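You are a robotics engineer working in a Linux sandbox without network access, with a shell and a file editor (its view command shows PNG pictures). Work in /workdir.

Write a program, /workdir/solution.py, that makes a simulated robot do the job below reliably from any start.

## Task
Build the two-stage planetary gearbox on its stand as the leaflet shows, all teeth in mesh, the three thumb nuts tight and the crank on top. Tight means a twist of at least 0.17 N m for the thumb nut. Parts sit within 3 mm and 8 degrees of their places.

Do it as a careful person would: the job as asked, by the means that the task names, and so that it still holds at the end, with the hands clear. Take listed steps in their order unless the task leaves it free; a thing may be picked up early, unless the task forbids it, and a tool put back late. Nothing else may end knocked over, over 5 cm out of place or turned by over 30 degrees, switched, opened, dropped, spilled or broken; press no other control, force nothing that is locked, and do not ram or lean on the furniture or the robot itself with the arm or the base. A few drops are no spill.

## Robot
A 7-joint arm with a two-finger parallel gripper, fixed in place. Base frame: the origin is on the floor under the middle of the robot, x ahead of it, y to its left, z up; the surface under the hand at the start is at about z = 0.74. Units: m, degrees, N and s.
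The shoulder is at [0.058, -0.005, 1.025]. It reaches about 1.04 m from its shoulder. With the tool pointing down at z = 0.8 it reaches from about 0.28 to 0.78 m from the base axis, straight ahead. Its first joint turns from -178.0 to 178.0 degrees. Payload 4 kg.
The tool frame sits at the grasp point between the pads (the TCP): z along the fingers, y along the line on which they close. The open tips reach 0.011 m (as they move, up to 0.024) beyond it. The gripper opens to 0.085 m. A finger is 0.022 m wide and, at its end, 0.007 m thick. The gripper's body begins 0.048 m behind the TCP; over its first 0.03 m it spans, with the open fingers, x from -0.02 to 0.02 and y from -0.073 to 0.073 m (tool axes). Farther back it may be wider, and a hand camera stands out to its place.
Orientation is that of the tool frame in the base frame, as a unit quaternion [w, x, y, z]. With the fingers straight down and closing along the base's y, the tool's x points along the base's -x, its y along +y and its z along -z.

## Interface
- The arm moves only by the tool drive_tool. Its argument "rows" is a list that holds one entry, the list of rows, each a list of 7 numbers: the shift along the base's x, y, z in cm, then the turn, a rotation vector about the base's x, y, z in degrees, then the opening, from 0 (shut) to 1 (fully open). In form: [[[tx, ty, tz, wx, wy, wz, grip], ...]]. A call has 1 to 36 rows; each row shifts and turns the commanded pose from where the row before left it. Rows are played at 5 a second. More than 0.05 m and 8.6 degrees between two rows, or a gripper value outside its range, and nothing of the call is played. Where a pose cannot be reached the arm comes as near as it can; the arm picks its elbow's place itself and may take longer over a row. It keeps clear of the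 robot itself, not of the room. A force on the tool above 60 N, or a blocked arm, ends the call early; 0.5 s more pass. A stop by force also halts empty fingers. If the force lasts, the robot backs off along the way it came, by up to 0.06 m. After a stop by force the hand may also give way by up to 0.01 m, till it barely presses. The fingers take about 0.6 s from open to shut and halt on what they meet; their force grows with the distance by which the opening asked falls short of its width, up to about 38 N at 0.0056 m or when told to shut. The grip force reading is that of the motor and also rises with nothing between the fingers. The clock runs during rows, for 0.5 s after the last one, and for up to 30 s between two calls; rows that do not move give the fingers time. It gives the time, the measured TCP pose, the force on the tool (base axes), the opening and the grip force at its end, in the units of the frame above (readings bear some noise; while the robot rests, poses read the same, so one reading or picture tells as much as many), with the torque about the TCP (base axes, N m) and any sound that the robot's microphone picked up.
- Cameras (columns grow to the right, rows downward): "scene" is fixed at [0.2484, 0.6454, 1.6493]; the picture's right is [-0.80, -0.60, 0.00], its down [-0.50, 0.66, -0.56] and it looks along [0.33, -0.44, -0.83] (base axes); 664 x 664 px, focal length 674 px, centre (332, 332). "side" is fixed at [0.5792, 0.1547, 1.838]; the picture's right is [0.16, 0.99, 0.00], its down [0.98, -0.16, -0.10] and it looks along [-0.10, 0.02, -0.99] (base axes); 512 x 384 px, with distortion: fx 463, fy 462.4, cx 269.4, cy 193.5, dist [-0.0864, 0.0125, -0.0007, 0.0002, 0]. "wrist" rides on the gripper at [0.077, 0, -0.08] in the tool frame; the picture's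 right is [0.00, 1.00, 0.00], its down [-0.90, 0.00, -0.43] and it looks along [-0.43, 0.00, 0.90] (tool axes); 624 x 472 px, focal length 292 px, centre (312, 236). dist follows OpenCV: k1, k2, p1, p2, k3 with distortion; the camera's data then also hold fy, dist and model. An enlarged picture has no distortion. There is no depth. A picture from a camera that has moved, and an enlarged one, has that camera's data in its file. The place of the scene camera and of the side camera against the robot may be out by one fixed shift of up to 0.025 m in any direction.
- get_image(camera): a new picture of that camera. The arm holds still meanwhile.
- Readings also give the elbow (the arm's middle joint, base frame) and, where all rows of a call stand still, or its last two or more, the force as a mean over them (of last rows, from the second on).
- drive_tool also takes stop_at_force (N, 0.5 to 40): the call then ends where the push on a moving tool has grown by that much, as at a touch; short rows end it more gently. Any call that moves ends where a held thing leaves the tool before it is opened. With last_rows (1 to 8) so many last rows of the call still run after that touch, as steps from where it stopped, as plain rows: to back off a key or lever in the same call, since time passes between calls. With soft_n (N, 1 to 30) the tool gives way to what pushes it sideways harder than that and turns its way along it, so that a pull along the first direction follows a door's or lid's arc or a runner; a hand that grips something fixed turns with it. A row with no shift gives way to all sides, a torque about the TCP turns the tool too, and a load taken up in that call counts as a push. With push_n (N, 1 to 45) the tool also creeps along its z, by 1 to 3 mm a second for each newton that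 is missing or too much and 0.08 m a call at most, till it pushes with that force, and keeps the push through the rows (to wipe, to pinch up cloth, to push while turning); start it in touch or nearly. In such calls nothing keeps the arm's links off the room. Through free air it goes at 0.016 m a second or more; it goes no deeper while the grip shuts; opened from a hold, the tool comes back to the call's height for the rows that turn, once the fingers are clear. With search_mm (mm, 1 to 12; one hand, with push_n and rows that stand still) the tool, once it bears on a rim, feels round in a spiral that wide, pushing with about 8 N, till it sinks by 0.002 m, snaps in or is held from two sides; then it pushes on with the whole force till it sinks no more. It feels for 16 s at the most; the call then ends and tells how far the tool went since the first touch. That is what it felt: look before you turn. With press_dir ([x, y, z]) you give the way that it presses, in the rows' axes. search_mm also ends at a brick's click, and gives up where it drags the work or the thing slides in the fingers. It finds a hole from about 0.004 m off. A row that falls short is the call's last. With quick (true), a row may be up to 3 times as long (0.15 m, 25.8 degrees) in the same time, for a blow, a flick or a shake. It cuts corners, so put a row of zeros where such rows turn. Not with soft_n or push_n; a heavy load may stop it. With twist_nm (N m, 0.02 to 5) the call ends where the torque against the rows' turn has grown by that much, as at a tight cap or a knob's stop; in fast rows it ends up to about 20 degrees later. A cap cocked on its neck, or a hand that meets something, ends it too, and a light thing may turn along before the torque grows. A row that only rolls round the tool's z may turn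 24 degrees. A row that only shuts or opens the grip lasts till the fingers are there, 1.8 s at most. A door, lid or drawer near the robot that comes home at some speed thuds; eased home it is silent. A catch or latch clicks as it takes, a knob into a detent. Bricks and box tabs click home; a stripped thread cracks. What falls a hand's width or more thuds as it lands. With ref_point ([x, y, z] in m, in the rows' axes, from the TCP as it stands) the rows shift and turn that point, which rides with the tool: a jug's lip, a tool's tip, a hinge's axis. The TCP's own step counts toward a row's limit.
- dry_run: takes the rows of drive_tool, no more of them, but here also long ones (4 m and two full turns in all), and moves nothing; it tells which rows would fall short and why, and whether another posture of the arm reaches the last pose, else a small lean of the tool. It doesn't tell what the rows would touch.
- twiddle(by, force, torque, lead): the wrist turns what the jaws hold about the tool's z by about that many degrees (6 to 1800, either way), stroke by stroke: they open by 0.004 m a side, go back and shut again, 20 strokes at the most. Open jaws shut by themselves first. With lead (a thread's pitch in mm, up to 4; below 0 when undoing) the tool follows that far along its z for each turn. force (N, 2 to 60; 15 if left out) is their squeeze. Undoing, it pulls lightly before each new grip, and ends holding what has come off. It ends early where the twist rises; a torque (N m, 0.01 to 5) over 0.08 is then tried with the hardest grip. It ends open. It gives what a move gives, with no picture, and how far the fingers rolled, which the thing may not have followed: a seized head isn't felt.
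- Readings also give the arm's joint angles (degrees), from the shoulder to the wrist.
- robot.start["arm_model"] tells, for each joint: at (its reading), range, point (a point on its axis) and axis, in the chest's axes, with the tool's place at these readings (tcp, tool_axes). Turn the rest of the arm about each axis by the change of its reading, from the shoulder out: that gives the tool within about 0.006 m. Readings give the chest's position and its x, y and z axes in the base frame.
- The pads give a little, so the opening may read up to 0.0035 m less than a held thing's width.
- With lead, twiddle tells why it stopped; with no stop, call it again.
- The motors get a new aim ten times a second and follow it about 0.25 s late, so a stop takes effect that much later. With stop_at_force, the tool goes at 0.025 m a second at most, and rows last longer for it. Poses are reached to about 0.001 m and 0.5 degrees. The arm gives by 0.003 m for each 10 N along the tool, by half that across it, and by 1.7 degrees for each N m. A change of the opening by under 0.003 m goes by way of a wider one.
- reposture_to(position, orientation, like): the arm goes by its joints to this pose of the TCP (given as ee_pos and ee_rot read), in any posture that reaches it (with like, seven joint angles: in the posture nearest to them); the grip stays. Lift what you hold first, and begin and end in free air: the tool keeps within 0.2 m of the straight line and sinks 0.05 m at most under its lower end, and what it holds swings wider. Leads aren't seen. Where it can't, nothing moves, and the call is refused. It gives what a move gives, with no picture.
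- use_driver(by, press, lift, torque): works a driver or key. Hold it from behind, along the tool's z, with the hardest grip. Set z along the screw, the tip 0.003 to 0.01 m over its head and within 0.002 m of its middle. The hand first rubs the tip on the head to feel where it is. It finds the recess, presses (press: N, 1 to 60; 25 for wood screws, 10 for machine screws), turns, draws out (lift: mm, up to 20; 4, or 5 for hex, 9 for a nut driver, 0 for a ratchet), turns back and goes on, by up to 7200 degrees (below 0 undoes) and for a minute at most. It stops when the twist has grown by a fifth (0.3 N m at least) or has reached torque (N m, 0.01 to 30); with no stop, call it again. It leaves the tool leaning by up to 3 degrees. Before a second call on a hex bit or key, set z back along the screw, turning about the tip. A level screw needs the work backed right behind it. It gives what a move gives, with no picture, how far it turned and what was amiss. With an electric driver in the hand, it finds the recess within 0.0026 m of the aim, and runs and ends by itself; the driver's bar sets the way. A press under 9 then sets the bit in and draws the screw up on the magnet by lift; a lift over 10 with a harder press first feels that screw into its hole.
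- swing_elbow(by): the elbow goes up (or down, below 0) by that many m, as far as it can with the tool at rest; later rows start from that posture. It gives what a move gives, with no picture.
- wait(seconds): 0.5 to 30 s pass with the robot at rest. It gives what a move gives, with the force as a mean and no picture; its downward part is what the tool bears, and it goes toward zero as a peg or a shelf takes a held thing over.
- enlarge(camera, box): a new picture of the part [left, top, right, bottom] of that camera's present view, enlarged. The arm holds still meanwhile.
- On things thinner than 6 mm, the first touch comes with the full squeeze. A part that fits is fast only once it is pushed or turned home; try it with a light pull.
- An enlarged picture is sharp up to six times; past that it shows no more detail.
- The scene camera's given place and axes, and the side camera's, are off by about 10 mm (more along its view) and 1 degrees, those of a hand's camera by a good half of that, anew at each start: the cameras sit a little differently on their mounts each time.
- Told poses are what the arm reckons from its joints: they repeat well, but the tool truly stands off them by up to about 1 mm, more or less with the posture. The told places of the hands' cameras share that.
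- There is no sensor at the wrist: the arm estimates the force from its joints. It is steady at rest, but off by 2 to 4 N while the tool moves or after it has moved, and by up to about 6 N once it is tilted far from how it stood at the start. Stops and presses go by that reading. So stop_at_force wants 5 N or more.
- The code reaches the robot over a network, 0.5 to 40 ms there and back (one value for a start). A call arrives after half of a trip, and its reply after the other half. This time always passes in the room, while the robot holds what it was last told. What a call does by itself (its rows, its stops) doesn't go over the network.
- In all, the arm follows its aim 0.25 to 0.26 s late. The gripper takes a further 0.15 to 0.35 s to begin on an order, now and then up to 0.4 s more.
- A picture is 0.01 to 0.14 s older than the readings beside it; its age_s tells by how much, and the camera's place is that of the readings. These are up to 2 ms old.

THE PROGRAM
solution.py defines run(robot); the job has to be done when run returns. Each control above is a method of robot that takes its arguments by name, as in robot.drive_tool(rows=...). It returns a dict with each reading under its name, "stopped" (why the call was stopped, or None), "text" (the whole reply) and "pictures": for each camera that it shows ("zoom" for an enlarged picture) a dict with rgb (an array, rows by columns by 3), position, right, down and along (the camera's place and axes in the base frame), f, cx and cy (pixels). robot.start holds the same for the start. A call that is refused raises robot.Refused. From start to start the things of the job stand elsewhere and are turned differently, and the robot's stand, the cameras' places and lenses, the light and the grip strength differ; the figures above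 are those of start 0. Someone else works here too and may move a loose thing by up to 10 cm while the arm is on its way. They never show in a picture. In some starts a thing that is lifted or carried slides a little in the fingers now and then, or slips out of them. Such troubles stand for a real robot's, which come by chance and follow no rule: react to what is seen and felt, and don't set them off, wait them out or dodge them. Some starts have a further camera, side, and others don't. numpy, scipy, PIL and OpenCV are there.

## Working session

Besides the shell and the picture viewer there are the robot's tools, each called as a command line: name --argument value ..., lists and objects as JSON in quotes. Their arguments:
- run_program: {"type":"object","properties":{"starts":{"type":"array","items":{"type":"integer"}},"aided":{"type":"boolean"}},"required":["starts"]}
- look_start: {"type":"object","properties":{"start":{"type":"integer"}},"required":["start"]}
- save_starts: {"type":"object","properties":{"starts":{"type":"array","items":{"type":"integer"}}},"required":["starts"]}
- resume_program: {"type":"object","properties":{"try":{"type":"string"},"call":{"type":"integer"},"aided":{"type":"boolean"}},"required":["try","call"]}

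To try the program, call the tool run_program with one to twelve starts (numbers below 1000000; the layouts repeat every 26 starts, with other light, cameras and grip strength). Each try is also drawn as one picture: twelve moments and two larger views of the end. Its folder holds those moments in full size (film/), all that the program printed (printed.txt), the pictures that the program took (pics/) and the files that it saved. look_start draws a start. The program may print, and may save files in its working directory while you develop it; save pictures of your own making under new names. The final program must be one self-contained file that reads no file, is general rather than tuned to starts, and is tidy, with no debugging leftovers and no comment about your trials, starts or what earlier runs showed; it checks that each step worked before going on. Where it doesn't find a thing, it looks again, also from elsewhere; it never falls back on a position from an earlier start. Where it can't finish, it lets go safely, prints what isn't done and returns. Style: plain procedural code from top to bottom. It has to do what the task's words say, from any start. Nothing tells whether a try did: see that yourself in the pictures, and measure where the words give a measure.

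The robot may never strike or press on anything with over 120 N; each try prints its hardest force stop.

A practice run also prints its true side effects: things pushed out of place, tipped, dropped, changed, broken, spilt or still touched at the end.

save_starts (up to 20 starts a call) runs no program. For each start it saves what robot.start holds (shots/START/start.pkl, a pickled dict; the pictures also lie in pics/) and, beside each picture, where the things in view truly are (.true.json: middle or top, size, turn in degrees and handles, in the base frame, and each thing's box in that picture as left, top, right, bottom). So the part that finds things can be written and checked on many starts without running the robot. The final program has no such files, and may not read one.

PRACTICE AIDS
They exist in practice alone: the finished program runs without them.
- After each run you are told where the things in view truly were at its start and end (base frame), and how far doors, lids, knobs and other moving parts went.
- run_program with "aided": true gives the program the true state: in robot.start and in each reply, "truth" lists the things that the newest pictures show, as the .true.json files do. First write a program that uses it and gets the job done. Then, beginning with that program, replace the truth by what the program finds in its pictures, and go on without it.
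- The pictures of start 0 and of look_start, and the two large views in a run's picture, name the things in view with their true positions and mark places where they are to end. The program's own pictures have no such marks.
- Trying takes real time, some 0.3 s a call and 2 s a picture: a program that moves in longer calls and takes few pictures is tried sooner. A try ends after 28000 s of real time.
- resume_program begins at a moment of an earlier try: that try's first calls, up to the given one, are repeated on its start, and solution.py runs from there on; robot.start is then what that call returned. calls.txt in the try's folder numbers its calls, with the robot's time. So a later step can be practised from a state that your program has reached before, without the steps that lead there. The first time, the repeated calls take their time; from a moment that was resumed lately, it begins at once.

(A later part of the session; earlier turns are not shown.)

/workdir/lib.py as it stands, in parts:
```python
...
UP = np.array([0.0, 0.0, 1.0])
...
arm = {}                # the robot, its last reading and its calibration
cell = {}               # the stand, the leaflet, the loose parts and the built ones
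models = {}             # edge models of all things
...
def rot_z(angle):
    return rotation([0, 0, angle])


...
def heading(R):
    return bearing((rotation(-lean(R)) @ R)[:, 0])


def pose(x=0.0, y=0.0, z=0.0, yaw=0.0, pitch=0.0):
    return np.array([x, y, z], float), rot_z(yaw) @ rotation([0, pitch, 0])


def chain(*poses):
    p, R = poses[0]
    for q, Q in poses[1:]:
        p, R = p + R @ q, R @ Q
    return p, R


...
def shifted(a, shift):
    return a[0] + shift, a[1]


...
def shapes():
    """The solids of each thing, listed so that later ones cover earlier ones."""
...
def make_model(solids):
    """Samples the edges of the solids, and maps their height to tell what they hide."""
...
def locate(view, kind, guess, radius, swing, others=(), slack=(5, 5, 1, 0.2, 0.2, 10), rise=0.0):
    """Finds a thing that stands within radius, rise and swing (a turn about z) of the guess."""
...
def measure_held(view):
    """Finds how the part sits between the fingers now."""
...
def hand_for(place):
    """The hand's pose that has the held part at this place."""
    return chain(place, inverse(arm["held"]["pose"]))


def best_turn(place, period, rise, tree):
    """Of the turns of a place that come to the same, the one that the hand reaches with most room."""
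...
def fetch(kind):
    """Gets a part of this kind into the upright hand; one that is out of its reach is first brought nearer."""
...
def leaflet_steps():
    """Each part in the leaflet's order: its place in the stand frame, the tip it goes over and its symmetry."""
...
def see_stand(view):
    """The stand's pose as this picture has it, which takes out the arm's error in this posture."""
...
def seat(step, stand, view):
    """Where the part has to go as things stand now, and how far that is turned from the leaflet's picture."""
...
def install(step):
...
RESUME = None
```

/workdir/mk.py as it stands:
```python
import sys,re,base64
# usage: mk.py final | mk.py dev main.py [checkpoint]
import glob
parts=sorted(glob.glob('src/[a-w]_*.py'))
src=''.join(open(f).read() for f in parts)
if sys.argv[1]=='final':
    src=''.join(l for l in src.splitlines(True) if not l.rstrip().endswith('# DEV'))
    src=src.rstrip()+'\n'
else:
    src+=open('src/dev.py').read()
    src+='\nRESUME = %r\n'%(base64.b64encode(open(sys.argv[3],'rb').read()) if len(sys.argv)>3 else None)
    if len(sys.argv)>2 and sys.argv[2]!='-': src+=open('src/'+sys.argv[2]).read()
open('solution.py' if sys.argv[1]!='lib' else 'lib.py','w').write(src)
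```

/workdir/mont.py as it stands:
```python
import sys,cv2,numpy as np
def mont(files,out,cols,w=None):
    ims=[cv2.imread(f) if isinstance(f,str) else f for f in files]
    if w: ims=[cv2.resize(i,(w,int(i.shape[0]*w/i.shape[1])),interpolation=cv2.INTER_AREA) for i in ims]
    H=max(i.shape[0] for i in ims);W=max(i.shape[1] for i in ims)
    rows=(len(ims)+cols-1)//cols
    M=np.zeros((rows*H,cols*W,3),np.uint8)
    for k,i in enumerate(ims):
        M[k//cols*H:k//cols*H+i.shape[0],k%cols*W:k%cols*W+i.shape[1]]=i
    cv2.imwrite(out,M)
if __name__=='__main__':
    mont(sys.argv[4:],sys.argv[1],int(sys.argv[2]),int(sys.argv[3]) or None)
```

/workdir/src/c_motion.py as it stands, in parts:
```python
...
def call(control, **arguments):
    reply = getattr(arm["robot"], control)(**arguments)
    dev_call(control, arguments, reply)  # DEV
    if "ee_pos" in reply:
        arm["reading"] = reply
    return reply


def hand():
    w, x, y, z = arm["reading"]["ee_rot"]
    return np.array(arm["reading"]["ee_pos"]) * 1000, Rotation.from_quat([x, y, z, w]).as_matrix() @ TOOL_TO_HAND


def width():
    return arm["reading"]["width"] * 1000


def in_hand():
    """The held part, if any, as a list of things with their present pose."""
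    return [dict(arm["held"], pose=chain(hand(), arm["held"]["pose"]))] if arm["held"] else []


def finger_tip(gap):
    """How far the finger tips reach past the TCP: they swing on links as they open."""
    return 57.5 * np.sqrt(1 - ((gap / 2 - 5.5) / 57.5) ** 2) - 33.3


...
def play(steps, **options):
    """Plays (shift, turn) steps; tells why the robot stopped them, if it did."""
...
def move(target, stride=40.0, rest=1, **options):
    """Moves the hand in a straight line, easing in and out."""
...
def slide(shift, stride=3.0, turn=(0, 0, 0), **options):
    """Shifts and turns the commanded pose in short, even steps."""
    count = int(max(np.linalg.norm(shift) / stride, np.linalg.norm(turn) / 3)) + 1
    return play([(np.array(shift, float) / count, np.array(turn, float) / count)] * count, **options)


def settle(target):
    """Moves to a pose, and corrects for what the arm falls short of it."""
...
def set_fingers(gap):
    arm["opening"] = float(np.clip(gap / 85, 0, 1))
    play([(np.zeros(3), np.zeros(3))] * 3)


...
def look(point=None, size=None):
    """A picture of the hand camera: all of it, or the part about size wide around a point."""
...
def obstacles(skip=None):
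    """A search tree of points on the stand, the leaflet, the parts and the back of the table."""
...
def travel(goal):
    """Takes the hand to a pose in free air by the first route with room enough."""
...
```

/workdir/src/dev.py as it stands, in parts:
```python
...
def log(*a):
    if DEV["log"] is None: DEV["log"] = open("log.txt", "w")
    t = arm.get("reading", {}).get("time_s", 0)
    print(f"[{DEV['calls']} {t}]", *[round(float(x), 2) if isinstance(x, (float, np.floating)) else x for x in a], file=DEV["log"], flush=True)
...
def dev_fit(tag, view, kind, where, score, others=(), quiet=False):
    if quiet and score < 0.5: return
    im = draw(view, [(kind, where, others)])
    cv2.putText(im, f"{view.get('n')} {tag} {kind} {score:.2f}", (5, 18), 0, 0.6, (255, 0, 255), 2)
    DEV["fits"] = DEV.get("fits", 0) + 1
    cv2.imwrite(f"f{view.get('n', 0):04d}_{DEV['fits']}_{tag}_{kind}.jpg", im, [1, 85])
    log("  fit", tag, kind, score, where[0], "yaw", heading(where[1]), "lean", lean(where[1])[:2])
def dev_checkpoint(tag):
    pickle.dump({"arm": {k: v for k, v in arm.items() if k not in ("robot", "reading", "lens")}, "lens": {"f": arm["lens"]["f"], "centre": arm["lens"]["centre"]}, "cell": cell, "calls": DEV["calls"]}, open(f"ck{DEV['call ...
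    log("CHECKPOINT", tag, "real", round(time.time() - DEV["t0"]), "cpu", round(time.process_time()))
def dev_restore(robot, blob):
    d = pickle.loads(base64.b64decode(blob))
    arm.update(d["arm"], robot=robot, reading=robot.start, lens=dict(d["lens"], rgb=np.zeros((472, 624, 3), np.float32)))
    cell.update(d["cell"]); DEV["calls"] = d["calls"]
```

View /workdir/runs/007_start7/film.png

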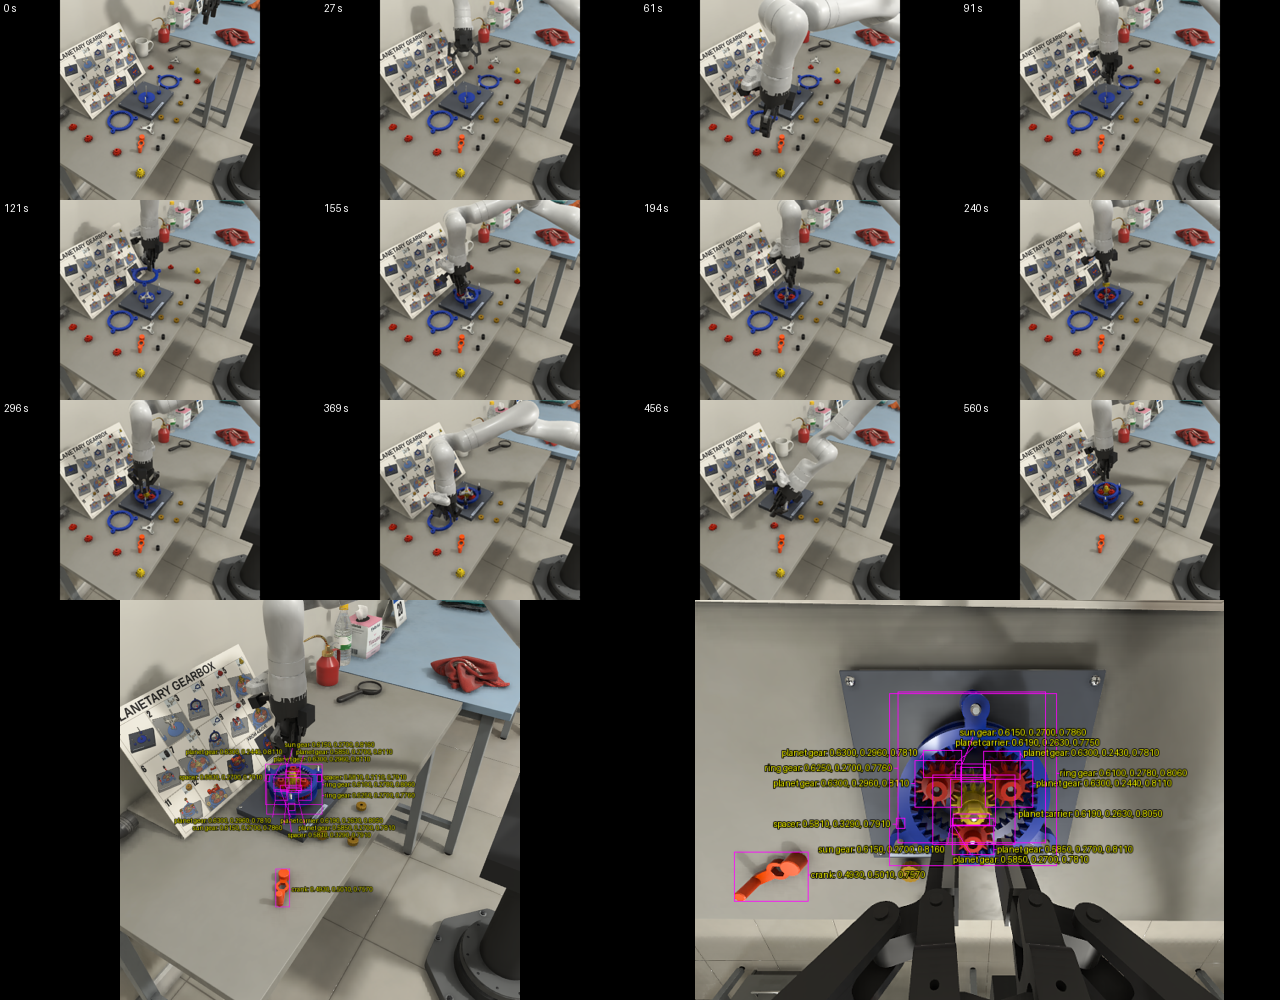

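```bash
cd /workdir && grep 'PICK\|PLACE\|SEATED\|fit held\|fit built car\|  down\|!\|LOST\|set aside\|gripped' runs/007_start7/log.txt | tail -n +44 | cut -c1-150; grep CHECK runs/007_start7/log.txt | tail -1; grep travel runs/007_start7/log.txt | awk '$6<8' | head -20; ls runs/007_start7/f*held* | head -20
```

```text
[163 264.5] PLACE spacer room 6.08 roll -23.88 heading 0.18
[167 269.6]   fit held spacer 0.84 [  0.44  -0.72 -29.97] yaw -30.03 lean [0.15 0.42]
[172 277.5]    down [ 0.68 -0.17  0.66] [0.27 0.07 0.34] [2.4, 0.4, 2.4] [0.1, -0.27, 0.06]
[175 280.7] SEATED spacer 0.86 [0.   1.29 1.64] turn -1.4 lean 0.25
[175 280.7] PICK spacer [-186.81  156.46  -23.  ] tilt 0 gap 25 room 24.65 cost 0.79
[182 290.4]    gripped 14.8 [-0.4, -0.1, 1.1]
[183 292.3] PLACE spacer room 5.97 roll -93.13 heading -60.13
[185 296.0]   fit held spacer 0.94 [  1.21   0.53 -30.12] yaw -29.65 lean [-0.19  0.22]
[190 303.9]    down [ 0.38 -0.29  0.93] [ 0.08  0.01 -0.15] [-0.8, -0.2, 2.1] [0.04, -0.22, -0.03]
[193 307.1] SEATED spacer 0.86 [0.17 0.12 0.56] turn -2.14 lean 0.1
[193 307.1] PICK spacer [-195.83  214.05  -22.94] tilt 0 gap 25 room 35.35 cost 3.12
[200 317.1]    gripped 14.8 [-1.4, -0.9, -1.0]
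[201 319.0] PLACE spacer room 6.02 roll 37.18 heading 59.96
[203 322.6]   fit held spacer 0.78 [ -0.66  -0.48 -30.  ] yaw -0.01 lean [0.45 0.29]
[208 330.5]    down [0.61 0.14 0.5 ] [ 0.01  0.02 -0.01] [0.8, -0.1, 1.4] [-0.1, -0.12, 0.06]
[211 333.9] SEATED spacer 0.84 [-0.31  0.21  0.4 ] turn -0.29 lean 0.22
[211 333.9] PICK carrier [-106.8   146.53  -23.08] tilt 0 gap 24 room 15.04 cost 1.96
[219 344.5]    gripped 14.0 [-0.6, 0.6, 0.7]
[220 346.4] PLACE carrier room 5.01 roll 32.1 heading 59.93
[224 350.8]   fit held carrier 0.83 [-26.25  -0.35 -26.27] yaw -0.54 lean [ 0.08 -0.09]
[229 358.6]    down [0.23 0.16 1.5 ] [0.17 0.18 0.33] [0.3, 0.5, 2.3] [-0.17, -0.15, 0.13]
[232 362.0]   fit built carrier 0.97 [614.86 270.05 793.1 ] yaw 59.05 lean [0.07 0.19]
[232 362.0] SEATED carrier 0.97 [0.09 0.01 1.46] turn -0.25 lean 0.2
[232 362.0] PICK ring [ 24.9  171.34 -23.  ] tilt 0 gap 24.6 room 30.78 cost 2.98
[240 372.8]    gripped 14.8 [-0.5, 0.0, 0.7]
[241 374.7] PLACE ring room 2.67 roll 93.65 heading 119.98
[245 380.5]   fit held ring 0.92 [ -0.34 -49.68 -25.71] yaw -120.08 lean [ 0.17 -0.03]
[250 387.1]    down [0.35 0.35 1.07] [-0.08 -0.09  0.05] [-0.6, 0.4, 3.2] [-0.06, 0.06, -0.1]
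[253 390.0] SEATED ring 0.94 [1.09 0.08 0.23] turn 0.02 lean 0.18
[253 390.0] PICK planet [-67.59 309.16 -23.1 ] tilt 15 gap 25 room 41.87 cost 58.13
[261 401.3]    gripped 14.8 [-0.6, 0.4, 1.2]
[262 403.2] set aside at [-60.  165.  -22.9]
[264 405.4]   fit held planet 0.81 [ -7.02  -0.76 -37.9 ] yaw -45.11 lean [ 0.07 15.16]
[268 411.9] PICK planet [-60.  165.  -22.9] tilt 0 gap 25 room 30.67 cost 0.14
[273 418.4]    gripped 14.8 [-0.1, -0.2, -0.2]
[274 420.3] PLACE planet room 1.22 roll 31.79 heading 59.81
[279 425.9]   fit held planet 0.88 [  0.03  -0.71 -36.36] yaw -44.91 lean [0.03 0.03]
[279 425.9]   fit built carrier 1.0 [614.22 269.57 792.04] yaw 59.2 lean [0.23 0.12]
[284 432.3]    down [-0.07  0.61  1.48] [-0.07  0.15  0.06] [1.9, 1.8, 3.6] [-0.24, -0.02, 0.05]
[287 435.3] SEATED planet 0.7 [ 0.01  0.52 -0.06] turn 0.51 lean 0.56
[287 435.3] PICK planet [ 73.74 317.29 -23.2 ] tilt 35 gap 25 room 37.73 cost 76.07
[294 444.8]    gripped 14.4 [1.0, 0.1, 2.2]
[295 446.7] set aside at [-45.  165.  -22.9]
[297 449.4]   fit held planet 0.81 [-15.83  -0.73 -35.56] yaw -59.84 lean [ 0.22 35.1 ]
[301 455.9] PICK planet [-45.  165.  -22.9] tilt 0 gap 25 room 36.62 cost 0.03
[308 465.1]    gripped 14.4 [-1.3, -0.3, 0.8]
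[309 467.0] PLACE planet room 1.27 roll -43.13 heading -15.24
[314 472.6]   fit held planet 0.91 [  0.79  -0.32 -35.88] yaw -60.8 lean [0.13 0.04]
[314 472.6]   fit built carrier 0.82 [614.98 269.64 792.66] yaw 59.18 lean [-0.07  0.32]
[319 479.1]    down [-0.51  0.11  0.41] [-0.04 -0.43  0.16] [-2.1, -0.1, 2.7] [0.01, -0.39, 0.03]
[322 482.1] SEATED planet 0.9 [ 0.65 -0.45  1.6 ] turn -1.04 lean 0.19
[322 482.1] PICK planet [172.78 306.41 -23.3 ] tilt 52 gap 25 room 18.54 cost 93.4
[329 491.8]    gripped 14.4 [0.8, 1.8, 2.0]
[330 493.7] set aside at [-45.  165.  -22.9]
[332 496.8]   fit held planet 0.45 [-22.37  -0.61 -30.66] yaw 0.26 lean [ 0.43 51.88]
[336 503.3] PICK planet [-45.  165.  -22.9] tilt 0 gap 25 room 34.81 cost 1.07
[343 513.3]    gripped 14.4 [-0.5, 1.0, 0.8]
[344 515.2] PLACE planet room 1.19 roll -98.75 heading -74.97
[349 523.3]   fit held planet 0.93 [  1.65   0.6  -35.59] yaw -0.49 lean [-0.38 -0.02]
[349 523.3]   fit built carrier 0.0 [614.98 269.64 792.66] yaw 55.22 lean [-0.05  0.32]
[354 529.8]    down [0.62 0.06 1.17] [-0.25  0.18 -0.37] [-0.1, -0.1, 2.6] [0.06, -0.19, -0.07]
[357 532.8] SEATED planet 0.83 [ 0.05 -0.18  1.02] turn -0.98 lean 0.14
[357 532.8] PICK sun [-196.14  334.44  -23.18] tilt 0 gap 24 room 51.87 cost 3.29
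[363 542.5]    gripped 15.8 [-1.1, 2.1, 0.2]
[364 544.4] PLACE sun room 5.96 roll -26.71 heading 0.06
[366 548.4]   fit held sun 0.81 [ -0.23  -0.67 -46.78] yaw -0.46 lean [-0.06  0.39]
[366 548.4]   fit built carrier 0.9 [615.31 269.55 792.84] yaw 58.62 lean [-0.12  0.32]
[371 555.9]    down [ 0.1  -0.04  0.39] [-0.04  0.16  0.  ] [-0.7, 0.5, 4.2] [-0.01, -0.14, 0.03]
[375 559.6] SEATED sun 0.82 [-0.16 -0.09  0.91] turn 0.28 lean 0.22
[375 559.6] CHECKPOINT sun real 619 cpu 57
runs/007_start7/f0045_50_held_carrier.jpg
runs/007_start7/f0066_55_held_ring.jpg
runs/007_start7/f0085_60_held_planet.jpg
runs/007_start7/f0108_66_held_planet.jpg
runs/007_start7/f0128_72_held_planet.jpg
runs/007_start7/f0146_78_held_sun.jpg
runs/007_start7/f0167_84_held_spacer.jpg
runs/007_start7/f0185_89_held_spacer.jpg
runs/007_start7/f0203_94_held_spacer.jpg
runs/007_start7/f0224_99_held_carrier.jpg
runs/007_start7/f0245_104_held_ring.jpg
runs/007_start7/f0264_109_held_planet.jpg
runs/007_start7/f0279_111_held_planet.jpg
runs/007_start7/f0297_117_held_planet.jpg
runs/007_start7/f0314_119_held_planet.jpg
runs/007_start7/f0332_125_held_planet.jpg
runs/007_start7/f0349_127_held_planet.jpg
runs/007_start7/f0366_133_held_sun.jpg
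```

```bash
cd /workdir && cat > src/x_nut.py <<'E'


def run(robot):
    models.update({kind: make_model(solids) for kind, solids in shapes().items()})
    try:
        dev_restore(robot, RESUME)
        step = leaflet_steps()[16]
        fetch("nut")
        place = chain(cell["stand"], step["place"])
        entry = step["tip"] - step["place"][0][2]
        _, room, turn = best_turn(place, 15, 40, obstacles())
        goal = hand_for((place[0], rot_z(turn) @ place[1]))
        travel(shifted(goal, (entry + 25) * UP))
        view = look(place[0] + (entry + 15) * UP, 120)
        measure_held(view)
        place, phase = seat(step, see_stand(view), view)
        goal = hand_for((place[0], rot_z(turn) @ place[1]))
        settle(shifted(goal, (entry + 3) * UP))
        dev_checkpoint("above")
        slide(-12 * UP, 0.7, stop_at_force=6)
        log("touch", hand()[0] - goal[0], entry, arm["reading"]["contact_force"])
        look(place[0] + 18 * UP, 45)
        dev_checkpoint("touch")
        for by in (360, 720, 1800, 1800, 1800):
            r = call("twiddle", by=by, lead=1.0, torque=0.25)
            log(r["text"].replace("\n", " | "))
            log("at", hand()[0] - goal[0], heading(hand()[1]))
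            view = look(place[0] + 12 * UP, 45)
            nut = {"kind": "nut", "pose": (np.r_[place[0][:2], hand()[0][2] - goal[0][2] + place[0][2]], place[1])}
            score, seen = locate(view, "nut", nut["pose"], 2, 14, (), (0.3, 0.3, 3, 0.5, 0.5, 5), 4)
            dev_fit("nut", view, "nut", seen, score); log("nut at", seen[0] - place[0])
            if r["stopped"]: break
    except Exception:
        log(traceback.format_exc()); print(traceback.format_exc()[-600:])
E
python3 mk.py dev x_nut.py runs/007_start7/ck0375.pkl; tail -2 runs/007_start7/calls.txt; python3 mont.py tmp/m.png 3 0 runs/007_start7/f0085_*held* runs/007_start7/f0128_*built* runs/007_start7/f0146_*held* runs/007_start7/f0349_*built* runs/007_start7/f0366_*held* runs/007_start7/f0332_*held*
```

```text
374 559.6 s drive_tool
375 559.6 s enlarge
```

View /workdir/tmp/m.png

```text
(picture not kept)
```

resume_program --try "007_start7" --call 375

```text
start 7: the program ran to its end; ended at 771 s after 21 calls; force stops 0; side effects: none; picture: runs/008_start7/film.png
truly, at the start (base frame, m): planet gear middle [0.55, 0.579, 0.75], turned -81.0 degrees; planet gear middle [0.691, 0.587, 0.75], turned 78.0 degrees; planet gear middle [0.792, 0.576, 0.75], turned 134.0 degrees; planet carrier middle [0.511, 0.409, 0.752], turned 2.0 degrees; sun gear middle [0.424, 0.606, 0.755], turned -100.0 degrees; ring gear middle [0.64, 0.451, 0.745], turned 10.0 degrees; planet gear middle [0.461, 0.011, 0.75], turned -108.0 degrees; planet gear middle [0.65, -0.04, 0.75], turned -5.0 degrees; planet gear middle [0.749, 0.022, 0.75], turned 152.0 degrees; planet carrier middle [0.662, -0.125, 0.752], turned 18.0 degrees; sun gear middle [0.498, -0.076, 0.755], turned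 -69.0 degrees; ring gear middle [0.604, 0.084, 0.745], turned -101.0 degrees; spacer middle [0.433, 0.429, 0.75], turned -153.0 degrees; spacer middle [0.424, 0.486, 0.75], turned 55.0 degrees; spacer middle [0.454, 0.154, 0.75], turned 12.0 degrees; crank middle [0.493, 0.501, 0.757], turned 116.0 degrees
truly, at the end (base frame, m): planet gear middle [0.63, 0.296, 0.811], turned -74.0 degrees; planet gear middle [0.585, 0.27, 0.811], turned 17.0 degrees; planet gear middle [0.63, 0.244, 0.811], turned 44.0 degrees; planet carrier middle [0.619, 0.263, 0.805], turned 30.0 degrees; sun gear middle [0.615, 0.27, 0.816], turned -120.0 degrees; ring gear middle [0.61, 0.278, 0.806], turned 30.0 degrees; planet gear middle [0.585, 0.27, 0.781], turned -132.0 degrees; planet gear middle [0.63, 0.296, 0.781], turned 77.0 degrees; planet gear middle [0.63, 0.243, 0.781], turned 166.0 degrees; planet carrier middle [0.619, 0.263, 0.775], turned 29.0 degrees; sun gear middle [0.615, 0.27, 0.786], turned 29.0 degrees; ring gear middle [0.625, 0.27, 0.776], turned -90.0 degrees; spacer middle [0.581, 0.329, 0.791], turned 115.0 degrees; spacer middle [0.581, 0.211, 0.791], turned 113.0 degrees; spacer middle [0.683, 0.27, 0.791], turned -20.0 degrees; crank middle [0.493, 0.501, 0.757], turned 116.0 degrees
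```

```bash
cd /workdir && grep -v 'travel' runs/008_start7/log.txt | cut -c1-700 | sed 's/joint angles.*chest axes[^|]*|//' ; ls runs/008_start7/*nut*.jpg
```

```text
[375 559.6] PICK nut [-155.32  -60.84  -23.07] tilt 0 gap 34.5 room 22.86 cost 0.88
[377 561.9]   fit close nut 0.95 [461.74 211.26 740.53] yaw -7.34 lean [0. 0.]
[377 561.9]    moved [2.54 0.4  1.08] level 0.91
[379 565.4]    at grip [-0.08 -0.25  0.27] [ 0.01 -0.11 -0.1 ]
[380 566.9]    gripped 24.5 [-1.2, 1.0, 0.5]
[383 571.8]   fit held nut 0.9 [  0.49   0.45 -29.31] yaw -14.59 lean [-0.64 -0.08]
[383 571.8]    in hand [ 0.47  0.45 -0.24] [-0.65 -0.19  0.32] free 0.9 [ 0.09  0.3  -0.67] [-1.27  0.01  0.6 ]
[383 571.8]   fit base stand 0.95 [614.6  269.56 762.24] yaw -0.7 lean [-0.  0.]
[383 571.8]    stand off [-0.66 -0.22 -0.28] [-0.  0.  0.]
[386 575.2] CHECKPOINT above real 495 cpu 2
[387 579.3] touch [-0.02  0.12  7.26] 13.6 [-1.5, -1.9, 5.3]
[388 579.3] CHECKPOINT touch real 500 cpu 2
[389 579.3]    ! twiddle {'by': 360, 'lead': 1.0, 'torque': 0.25} fingers rolled: 360.0 | strokes: 4 [0.5799, 0.3302, 0.845] [-0.2, 0.5, -0.1] 0.04
[389 611.2] time_s: 611.2 | ee_pos: [0.5799, 0.3302, 0.845] | ee_rot: [-0.007, 0.862, -0.507, 0.002] | contact_force: [-0.2, 0.5, -0.1] | mean force: [-0.37, 0.37, -0.05] | ft_torque: [-0.1, -0.27, 0.01] | width: 0.0371 | gripper_force: 0.1 |  fingers rolled: 360.0 | strokes: 4
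[389 611.2] at [-0.52  1.32  5.86] -60.93
[390 611.2]   fit nut nut 0.94 [581.5  328.77 816.16] yaw 3.73 lean [-0.13 -0.1 ]
[390 611.2] nut at [ 0.17 -0.09  6.32]
[391 611.2]    ! twiddle {'by': 720, 'lead': 1.0, 'torque': 0.25} fingers rolled: 720.0 | strokes: 6 [0.5798, 0.3298, 0.8423] [0.3, 0.6, 0.2] 0.04
[391 670.9] time_s: 670.9 | ee_pos: [0.5798, 0.3298, 0.8423] | ee_rot: [-0.011, 0.861, -0.509, 0.005] | contact_force: [0.3, 0.6, 0.2] | mean force: [0.43, 0.59, 0.27] | ft_torque: [-0.24, 0.09, 0.07] | width: 0.0371 | gripper_force: 0.0 |  fingers rolled: 720.0 | strokes: 6
[391 670.9] at [-0.62  0.92  3.16] -61.18
[392 670.9]   fit nut nut 0.92 [581.5  328.8  813.95] yaw 4.5 lean [-0.02  0.  ]
[392 670.9] nut at [ 0.18 -0.07  4.12]
[393 670.9]    ! twiddle {'by': 1800, 'lead': 1.0, 'torque': 0.25} fingers rolled: 810.0 | strokes: 6 [0.5799, 0.3296, 0.8386] [-0.1, 1.1, 0.5] 0.04
[393 731.8] time_s: 731.8 | ee_pos: [0.5799, 0.3296, 0.8386] | ee_rot: [0.014, -0.247, 0.969, -0.002] | contact_force: [-0.1, 1.1, 0.5] | mean force: [-0.22, 0.87, 0.54] | ft_torque: [-0.12, -0.23, 0.01] | width: 0.0371 | gripper_force: 0.1 |  fingers rolled: 810.0 | strokes: 6
[393 731.8] at [-0.52  0.72 -0.54] -151.4
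[394 731.8]   fit nut nut 0.92 [581.17 328.73 811.43] yaw -8.47 lean [-0.18  0.09]
[394 731.8] nut at [-0.15 -0.14  1.59]
[395 731.8]    ! twiddle {'by': 1800, 'lead': 1.0, 'torque': 0.25} fingers rolled: 296.0 | strokes: 4 | stopped: the twist at the wrist rose to the torque asked for [0.5804, 0.3293, 0.8385] [0.1, 0.9, -1.1] 0.04
[395 770.8] time_s: 770.8 | ee_pos: [0.5804, 0.3293, 0.8385] | ee_rot: [-0.003, 0.962, -0.273, 0.013] | contact_force: [0.1, 0.9, -1.1] | mean force: [0.06, 0.83, -1.1] | ft_torque: [-0.05, -0.18, -0.17] | width: 0.0364 | gripper_force: 0.0 |  fingers rolled: 296.0 | strokes: 4 | stopped: the twist at the wrist rose to the torque asked for
[395 770.8] at [-0.02  0.42 -0.64] -31.69
[396 770.8]   fit nut nut 0.91 [581.12 329.22 810.8 ] yaw -0.15 lean [0.11 0.14]
[396 770.8] nut at [-0.21  0.36  0.97]
runs/008_start7/f0377_1_close_nut.jpg
runs/008_start7/f0383_2_held_nut.jpg
runs/008_start7/f0390_4_nut_nut.jpg
runs/008_start7/f0392_5_nut_nut.jpg
runs/008_start7/f0394_6_nut_nut.jpg
runs/008_start7/f0396_7_nut_nut.jpg
```

```bash
cd /workdir && cat > src/x_nut.py <<'E'


def nut_yaw(part, tag):
    view = look(part["pose"][0] + 12 * UP, 45)
    score, seen = locate(view, "nut", part["pose"], 1.5, 12, (), (0.3, 0.3, 2, 0.3, 0.3, 8), 4)
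    dev_fit("nut", view, "nut", seen, score, quiet=True)
    part["pose"] = pose(*seen[0], heading(seen[1]))
    return heading(seen[1])

def curve(part, n, step):
    set_fingers(0)
    play([(np.zeros(3), np.zeros(3))] * 2)
    log("CURVE base", heading(hand()[1]), arm["reading"]["ft_torque"], arm["reading"]["contact_force"], nut_yaw(part, ""))
    for i in range(n):
        play([(np.zeros(3), -step / 2 * UP)] * 2 + [(np.zeros(3), np.zeros(3))])
        log("CURVE", (i + 1) * step, heading(hand()[1]), arm["reading"]["ft_torque"], arm["reading"]["contact_force"], nut_yaw(part, ""))
    set_fingers(33)
    log("CURVE open", heading(hand()[1]), arm["reading"]["ft_torque"], nut_yaw(part, ""))

def run(robot):
    models.update({kind: make_model(solids) for kind, solids in shapes().items()})
    try:
        dev_restore(robot, RESUME)
        for index, torque in ((15, 0.25), (17, 0.45)):
            step = leaflet_steps()[index]
            fetch("nut")
            place = chain(cell["stand"], step["place"])
            entry = step["tip"] - step["place"][0][2]
            _, room, turn = best_turn(place, 15, 40, obstacles())
            goal = hand_for((place[0], rot_z(turn) @ place[1]))
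            travel(shifted(goal, (entry + 25) * UP))
            view = look(place[0] + (entry + 15) * UP, 120)
            measure_held(view)
            place, phase = seat(step, see_stand(view), view)
            goal = hand_for((place[0], rot_z(turn) @ place[1]))
            settle(shifted(goal, (entry + 3) * UP))
            slide(-12 * UP, 1, stop_at_force=6)
            log("touch", hand()[0] - goal[0], entry, arm["reading"]["contact_force"])
            part = dict(in_hand()[0], step=step)
            arm["held"] = None
            for i in range(6):
                r = call("twiddle", by=1800, lead=1.0, torque=torque)
                arm["opening"] = width() / 85
                part["pose"] = np.r_[place[0][:2], hand()[0][2] - goal[0][2] + place[0][2]], part["pose"][1]
                nut_yaw(part, "")
                log("at", hand()[0] - goal[0], heading(hand()[1]), "nut", part["pose"][0] - place[0])
                move(pose(*place[0][:2], part["pose"][0][2] + 5 + finger_tip(24.5), heading(hand()[1])))
                if i == 0 and index == 15: curve(part, 4, 4)
                if r["stopped"]: break
            curve(part, 24, 3)
            slide(45 * UP, 10)
            cell["built"].append(part)
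        step = leaflet_steps()[18]
        install(step)
    except Exception:
        log(traceback.format_exc()); print(traceback.format_exc()[-600:])
E
python3 mk.py dev x_nut.py runs/007_start7/ck0375.pkl
```

```text
(no output)
```

resume_program --try "007_start7" --call 375

```text
start 7: the program ran to its end; ended at 1208 s after 300 calls; force stops 0; side effects: gear crank is still touched; picture: runs/009_start7/film.png
truly, at the start (base frame, m): planet gear middle [0.55, 0.579, 0.75], turned -81.0 degrees; planet gear middle [0.691, 0.587, 0.75], turned 78.0 degrees; planet gear middle [0.792, 0.576, 0.75], turned 134.0 degrees; planet carrier middle [0.511, 0.409, 0.752], turned 2.0 degrees; sun gear middle [0.424, 0.606, 0.755], turned -100.0 degrees; ring gear middle [0.64, 0.451, 0.745], turned 10.0 degrees; planet gear middle [0.461, 0.011, 0.75], turned -108.0 degrees; planet gear middle [0.65, -0.04, 0.75], turned -5.0 degrees; planet gear middle [0.749, 0.022, 0.75], turned 152.0 degrees; planet carrier middle [0.662, -0.125, 0.752], turned 18.0 degrees; sun gear middle [0.498, -0.076, 0.755], turned -69.0 degrees; ring gear middle [0.604, 0.084, 0.745], turned -101.0 degrees; spacer middle [0.433, 0.429, 0.75], turned -153.0 degrees; spacer middle [0.424, 0.486, 0.75], turned 55.0 degrees; spacer middle [0.454, 0.154, 0.75], turned 12.0 degrees; crank middle [0.493, 0.501, 0.757], turned 116.0 degrees
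truly, at the end (base frame, m): planet gear middle [0.63, 0.296, 0.811], turned -74.0 degrees; planet gear middle [0.586, 0.27, 0.811], turned 14.0 degrees; planet gear middle [0.63, 0.244, 0.811], turned 44.0 degrees; planet carrier middle [0.619, 0.264, 0.805], turned 30.0 degrees; sun gear middle [0.615, 0.27, 0.816], turned -120.0 degrees; ring gear middle [0.61, 0.279, 0.806], turned 30.0 degrees; planet gear middle [0.585, 0.27, 0.781], turned -132.0 degrees; planet gear middle [0.63, 0.296, 0.781], turned 77.0 degrees; planet gear middle [0.63, 0.243, 0.781], turned 166.0 degrees; planet carrier middle [0.619, 0.263, 0.775], turned 29.0 degrees; sun gear middle [0.615, 0.27, 0.786], turned 29.0 degrees; ring gear middle [0.625, 0.27, 0.776], turned -90.0 degrees; spacer middle [0.581, 0.329, 0.791], turned 115.0 degrees; spacer middle [0.58, 0.211, 0.791], turned 113.0 degrees; spacer middle [0.683, 0.27, 0.791], turned -20.0 degrees; crank middle [0.615, 0.267, 0.865], turned -89.0 degrees
```

```bash
cd /workdir && grep 'CURVE\|twiddle\|touch\| at \[\|SEATED\|PLACE\|Trace\|Error\|down\|sound' runs/009_start7/log.txt | cut -c1-200
```

```text
[390 580.9] touch [ 0.61 -0.38  6.61] 13.6 [1.2, 2.0, 1.6]
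[391 580.9]    ! twiddle {'by': 1800, 'lead': 1.0, 'torque': 0.25} fingers rolled: 860.0 | strokes: 6 [0.6827, 0.2714, 0.8419] [-1.3, 0.5, 1.7] 0.04
[392 642.3] at [0.11 0.52 3.11] -142.19 nut [ 0.8  -0.42  4.22]
[396 645.9] CURVE base -142.19 [-0.03, -0.15, 0.02] [-1.8, 2.5, 0.8] -24.94
[398 647.1] CURVE 4 -146.17 [0.13, -0.09, -0.03] [-2.2, 1.9, 0.5] -28.85
[400 648.3] CURVE 8 -149.98 [0.16, -0.25, -0.12] [-2.8, 2.0, -0.1] -32.74
[402 649.5] CURVE 12 -153.87 [0.06, -0.27, -0.05] [-2.5, 1.9, -0.3] -36.61
[404 650.7] CURVE 16 -157.99 [-0.01, -0.04, -0.08] [-1.4, 2.1, -0.4] -40.72
[406 652.3] CURVE open -157.99 [-0.03, -0.23, -0.12] -40.66
[407 652.3]    ! twiddle {'by': 1800, 'lead': 1.0, 'torque': 0.25} fingers rolled: 890.0 | strokes: 6 [0.6827, 0.2709, 0.8408] [-1.4, 1.0, -0.2] 0.04
[408 724.4] at [0.11 0.02 2.01] -148.53 nut [ 0.79 -0.42  1.86]
[410 725.4]    ! twiddle {'by': 1800, 'lead': 1.0, 'torque': 0.25} fingers rolled: 399.0 | strokes: 5 | stopped: the twist at the wrist rose to the torque asked for [0.6825, 0.2704, 0.8404] [-1.5, 0.5
[411 776.3] at [-0.09 -0.48  1.61] 34.19 nut [ 0.54 -0.18  0.76]
[415 779.7] CURVE base 34.19 [0.02, -0.29, -0.11] [-1.5, 0.3, 1.1] -36.84
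[417 781.0] CURVE 3 31.8 [-0.13, -0.33, 0.24] [-1.1, 0.3, 0.7] -37.32
[419 782.2] CURVE 6 28.82 [0.02, -0.26, 0.16] [-0.6, -0.5, 0.7] -39.45
[421 783.5] CURVE 9 25.88 [-0.08, -0.34, 0.1] [-1.6, 0.3, 1.6] -41.57
[423 784.7] CURVE 12 23.07 [-0.14, -0.31, 0.18] [-0.7, 0.8, 0.6] -43.52
[425 786.7] CURVE 15 19.58 [-0.05, -0.29, 0.12] [-0.1, 0.1, 0.7] -44.35
[427 788.0] CURVE 18 17.02 [0.03, -0.05, 0.09] [0.5, -0.2, 0.8] -44.67
[429 789.2] CURVE 21 13.55 [-0.24, -0.02, 0.07] [0.3, 0.9, -0.7] -44.93
[431 790.5] CURVE 24 10.67 [0.0, -0.05, 0.07] [0.2, 0.4, -0.4] -45.15
[433 791.7] CURVE 27 7.57 [-0.15, -0.02, 0.19] [-0.3, 0.1, -0.9] -45.13
[435 793.0] CURVE 30 4.59 [0.11, -0.07, 0.08] [-0.4, -0.3, -0.8] -45.24
[437 794.3] CURVE 33 1.26 [-0.13, 0.04, 0.0] [0.0, -0.3, -0.6] -45.28
[439 795.5] CURVE 36 -1.6 [-0.12, -0.08, 0.09] [0.2, -0.3, -0.4] -45.25
[441 796.8] CURVE 39 -4.36 [-0.22, -0.05, 0.16] [0.1, 0.3, -0.3] -45.4
[443 798.1] CURVE 42 -7.11 [0.09, -0.24, 0.2] [-0.6, -1.2, 0.3] -45.73
[445 799.3] CURVE 45 -9.98 [-0.09, -0.18, 0.34] [-0.8, -0.6, 0.3] -46.23
[447 800.6] CURVE 48 -13.21 [-0.19, -0.08, 0.29] [0.5, 0.0, -0.8] -46.68
[449 801.8] CURVE 51 -16.33 [-0.19, -0.03, 0.22] [-0.3, 0.0, -0.5] -47.03
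[451 803.1] CURVE 54 -19.34 [-0.26, -0.28, 0.15] [-0.9, 0.0, -0.4] -47.21
[453 805.1] CURVE 57 -22.26 [-0.29, -0.24, 0.14] [-0.3, -0.1, -0.6] -47.44
[455 806.4] CURVE 60 -25.18 [-0.2, -0.1, 0.18] [-0.2, 0.9, 0.9] -47.52
[457 807.7] CURVE 63 -28.38 [-0.13, -0.23, 0.11] [0.0, 1.0, 0.0] -47.45
[459 809.0] CURVE 66 -31.69 [0.01, -0.22, 0.01] [0.5, 0.1, 0.2] -47.49
[461 810.2] CURVE 69 -34.44 [0.0, -0.19, 0.09] [0.2, -0.1, 0.4] -47.45
[463 811.5] CURVE 72 -37.2 [0.06, -0.18, 0.17] [-0.6, -0.4, 1.0] -47.64
[465 813.0] CURVE open -37.81 [0.02, -0.07, -0.05] -47.67
[478 834.8] touch [ 0.9  -0.27  7.2 ] 13.6 [-0.8, -0.1, 5.2]
[479 834.8]    ! twiddle {'by': 1800, 'lead': 1.0, 'torque': 0.45} fingers rolled: 950.0 | strokes: 6 [0.5805, 0.2117, 0.8438] [-0.3, 0.6, -0.3] 0.04
[480 899.5] at [ 0.5  -0.57  4.3 ] -170.48 nut [ 1.11 -0.55  3.84]
[483 910.3]    ! twiddle {'by': 1800, 'lead': 1.0, 'torque': 0.45} fingers rolled: 1030.0 | strokes: 6 [0.5811, 0.2123, 0.8395] [-0.2, 0.0, 1.1] 0.04
[484 975.5] at [ 1.1   0.03 -0.  ] -120.16 nut [ 1.1  -0.7   0.81]
[486 976.5]    ! twiddle {'by': 1800, 'lead': 1.0, 'torque': 0.45} fingers rolled: 244.0 | strokes: 4 | stopped: the twist at the wrist rose to the torque asked for [0.5803, 0.2119, 0.8394] [0.0, 0.3,
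[487 1015.3] at [ 0.3  -0.37 -0.1 ] -4.59 nut [ 1.17 -0.23  0.64]
[491 1018.8] CURVE base -4.59 [-0.18, -0.02, 0.15] [0.9, 1.3, 1.0] 23.02
[493 1020.0] CURVE 3 -7.22 [-0.1, -0.1, 0.28] [0.3, 0.0, 3.1] 22.71
[495 1021.2] CURVE 6 -9.98 [-0.13, -0.13, 0.42] [0.5, 0.1, 1.5] 21.96
[497 1022.5] CURVE 9 -13.55 [-0.02, -0.09, 0.12] [-0.9, -0.5, 2.3] 21.47
[499 1023.8] CURVE 12 -16.44 [-0.29, -0.12, 0.22] [0.6, 0.9, 1.1] 21.19
[501 1025.1] CURVE 15 -19.45 [-0.23, -0.19, 0.05] [-0.6, 0.4, 1.9] 20.92
[503 1026.3] CURVE 18 -22.6 [-0.23, -0.21, 0.23] [-0.1, 0.9, 0.5] 20.8
[505 1027.6] CURVE 21 -25.65 [-0.24, -0.18, 0.14] [-0.6, 1.2, 1.3] 20.71
[507 1028.9] CURVE 24 -28.6 [-0.14, -0.2, 0.07] [-1.0, 0.4, 0.6] 20.74
[509 1030.1] CURVE 27 -31.69 [-0.14, -0.16, -0.05] [-0.4, 0.1, 0.5] 20.67
[511 1031.3] CURVE 30 -34.55 [-0.31, -0.18, 0.0] [-0.8, 1.0, 0.4] 20.67
[513 1032.6] CURVE 33 -37.2 [-0.31, -0.29, 0.09] [-1.4, 1.0, 0.7] 20.41
[515 1033.9] CURVE 36 -40.24 [-0.33, -0.32, 0.11] [-2.3, 1.4, 1.5] 20.09
[517 1035.1] CURVE 39 -43.07 [-0.38, -0.21, 0.14] [-1.9, 2.0, 1.7] 19.68
[519 1036.4] CURVE 42 -46.41 [-0.28, -0.11, 0.06] [-0.8, 1.3, 1.6] 19.29
[521 1037.6] CURVE 45 -49.54 [-0.2, -0.29, 0.1] [-0.5, 1.6, 0.5] 19.05
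[523 1038.9] CURVE 48 -52.46 [-0.2, -0.04, 0.15] [0.5, 1.8, 0.8] 18.94
[525 1040.1] CURVE 51 -55.44 [-0.19, -0.1, 0.15] [0.2, 1.4, 0.5] 18.79
[527 1041.4] CURVE 54 -58.67 [-0.07, -0.26, 0.14] [-0.9, 1.1, 1.1] 18.75
[529 1042.7] CURVE 57 -61.59 [-0.03, -0.41, 0.03] [-0.7, 1.1, 0.5] 18.74
[531 1044.0] CURVE 60 -64.68 [-0.02, -0.58, -0.03] [-1.9, 0.6, 0.6] 18.66
[533 1045.2] CURVE 63 -67.41 [-0.15, -0.3, 0.12] [-1.1, 0.8, 0.0] 18.72
[535 1046.5] CURVE 66 -70.46 [-0.05, -0.43, 0.34] [-2.2, -0.4, 0.5] 18.46
[537 1047.8] CURVE 69 -73.07 [-0.16, -0.42, 0.29] [-0.5, 0.6, 1.4] 18.11
[539 1049.0] CURVE 72 -76.51 [-0.1, -0.22, 0.28] [0.6, 0.2, -0.1] 17.62
[541 1050.7] CURVE open -76.76 [-0.13, -0.18, 0.11] 17.63
[551 1065.9] PLACE crank room 2.77 roll 63.24 heading 89.81
[560 1079.3]    down [0.6  0.77 6.49] [ 0.11 -0.29  0.02] [-2.8, -0.6, 13.1] [0.09, -0.2, -0.09]
[566 1086.3]    down [0.55 0.27 6.93] [0.03 0.11 0.11] [-4.4, -1.9, 12.8] [-0.17, -0.23, -0.05]
[574 1095.2]    down [0.6  0.22 6.84] [ 0.15 -0.29  0.13] [-3.1, -1.5, 11.1] [-0.2, -0.13, -0.07]
[580 1102.2]    down [0.19 0.48 7.05] [ 0.23 -0.32  0.23] [-3.6, -0.4, 14.9] [-0.25, -0.18, -0.14]
[581 1103.7] PLACE crank room 2.07 roll 62.86 heading 89.79
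[588 1111.0]    down [0.49 0.   6.97] [-0.17 -0.48 -0.24] [-3.4, -0.4, 13.8] [-0.25, -0.12, -0.04]
[596 1119.8]    down [-0.27  0.45  6.97] [ 0.18 -0.33  0.14] [-3.1, -1.0, 13.8] [-0.35, -0.04, -0.08]
[604 1128.6]    down [-0.05  0.28  6.86] [ 0.26 -0.21 -0.18] [-3.2, -1.6, 11.6] [-0.02, -0.15, -0.08]
[612 1137.6]    down [ 0.62 -0.03  7.11] [-0.21 -0.25 -0.12] [-1.9, 0.6, 11.7] [-0.23, -0.12, -0.04]
[613 1139.1] PLACE crank room 1.81 roll 62.69 heading 89.71
[620 1146.6]    down [ 0.5  -0.28  7.22] [ 0.34 -0.44  0.39] [-4.4, -2.2, 14.0] [-0.05, -0.15, -0.06]
[628 1155.5]    down [0.47 0.31 7.13] [ 0.34 -0.24 -0.09] [-4.0, -1.2, 13.2] [-0.1, -0.22, 0.13]
[636 1164.4]    down [0.25 0.75 7.14] [-0.15 -0.32 -0.14] [-4.5, -2.3, 15.5] [-0.28, -0.11, 0.09]
[644 1173.2]    down [0.51 0.14 6.82] [-0.19 -0.32 -0.12] [-4.7, -1.8, 12.9] [-0.24, -0.29, 0.11]
[645 1174.7] PLACE crank room 1.76 roll 62.71 heading 89.69
[652 1182.1]    down [ 0.27 -0.11  7.24] [-0.16 -0.59  0.37] [-3.1, -0.8, 12.6] [-0.2, -0.15, 0.09]
[660 1190.9]    down [0.51 0.18 7.08] [ 0.38 -0.39  0.34] [-4.8, -1.4, 12.0] [-0.24, -0.21, 0.08]
[666 1197.9]    down [0.53 0.38 7.38] [-0.25 -0.25 -0.13] [-4.1, -1.2, 13.1] [-0.24, -0.08, 0.01]
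[674 1206.7]    down [0.03 0.02 7.17] [ 0.35 -0.52  0.2 ] [-1.1, 0.4, 13.5] [-0.37, 0.04, -0.03]
```

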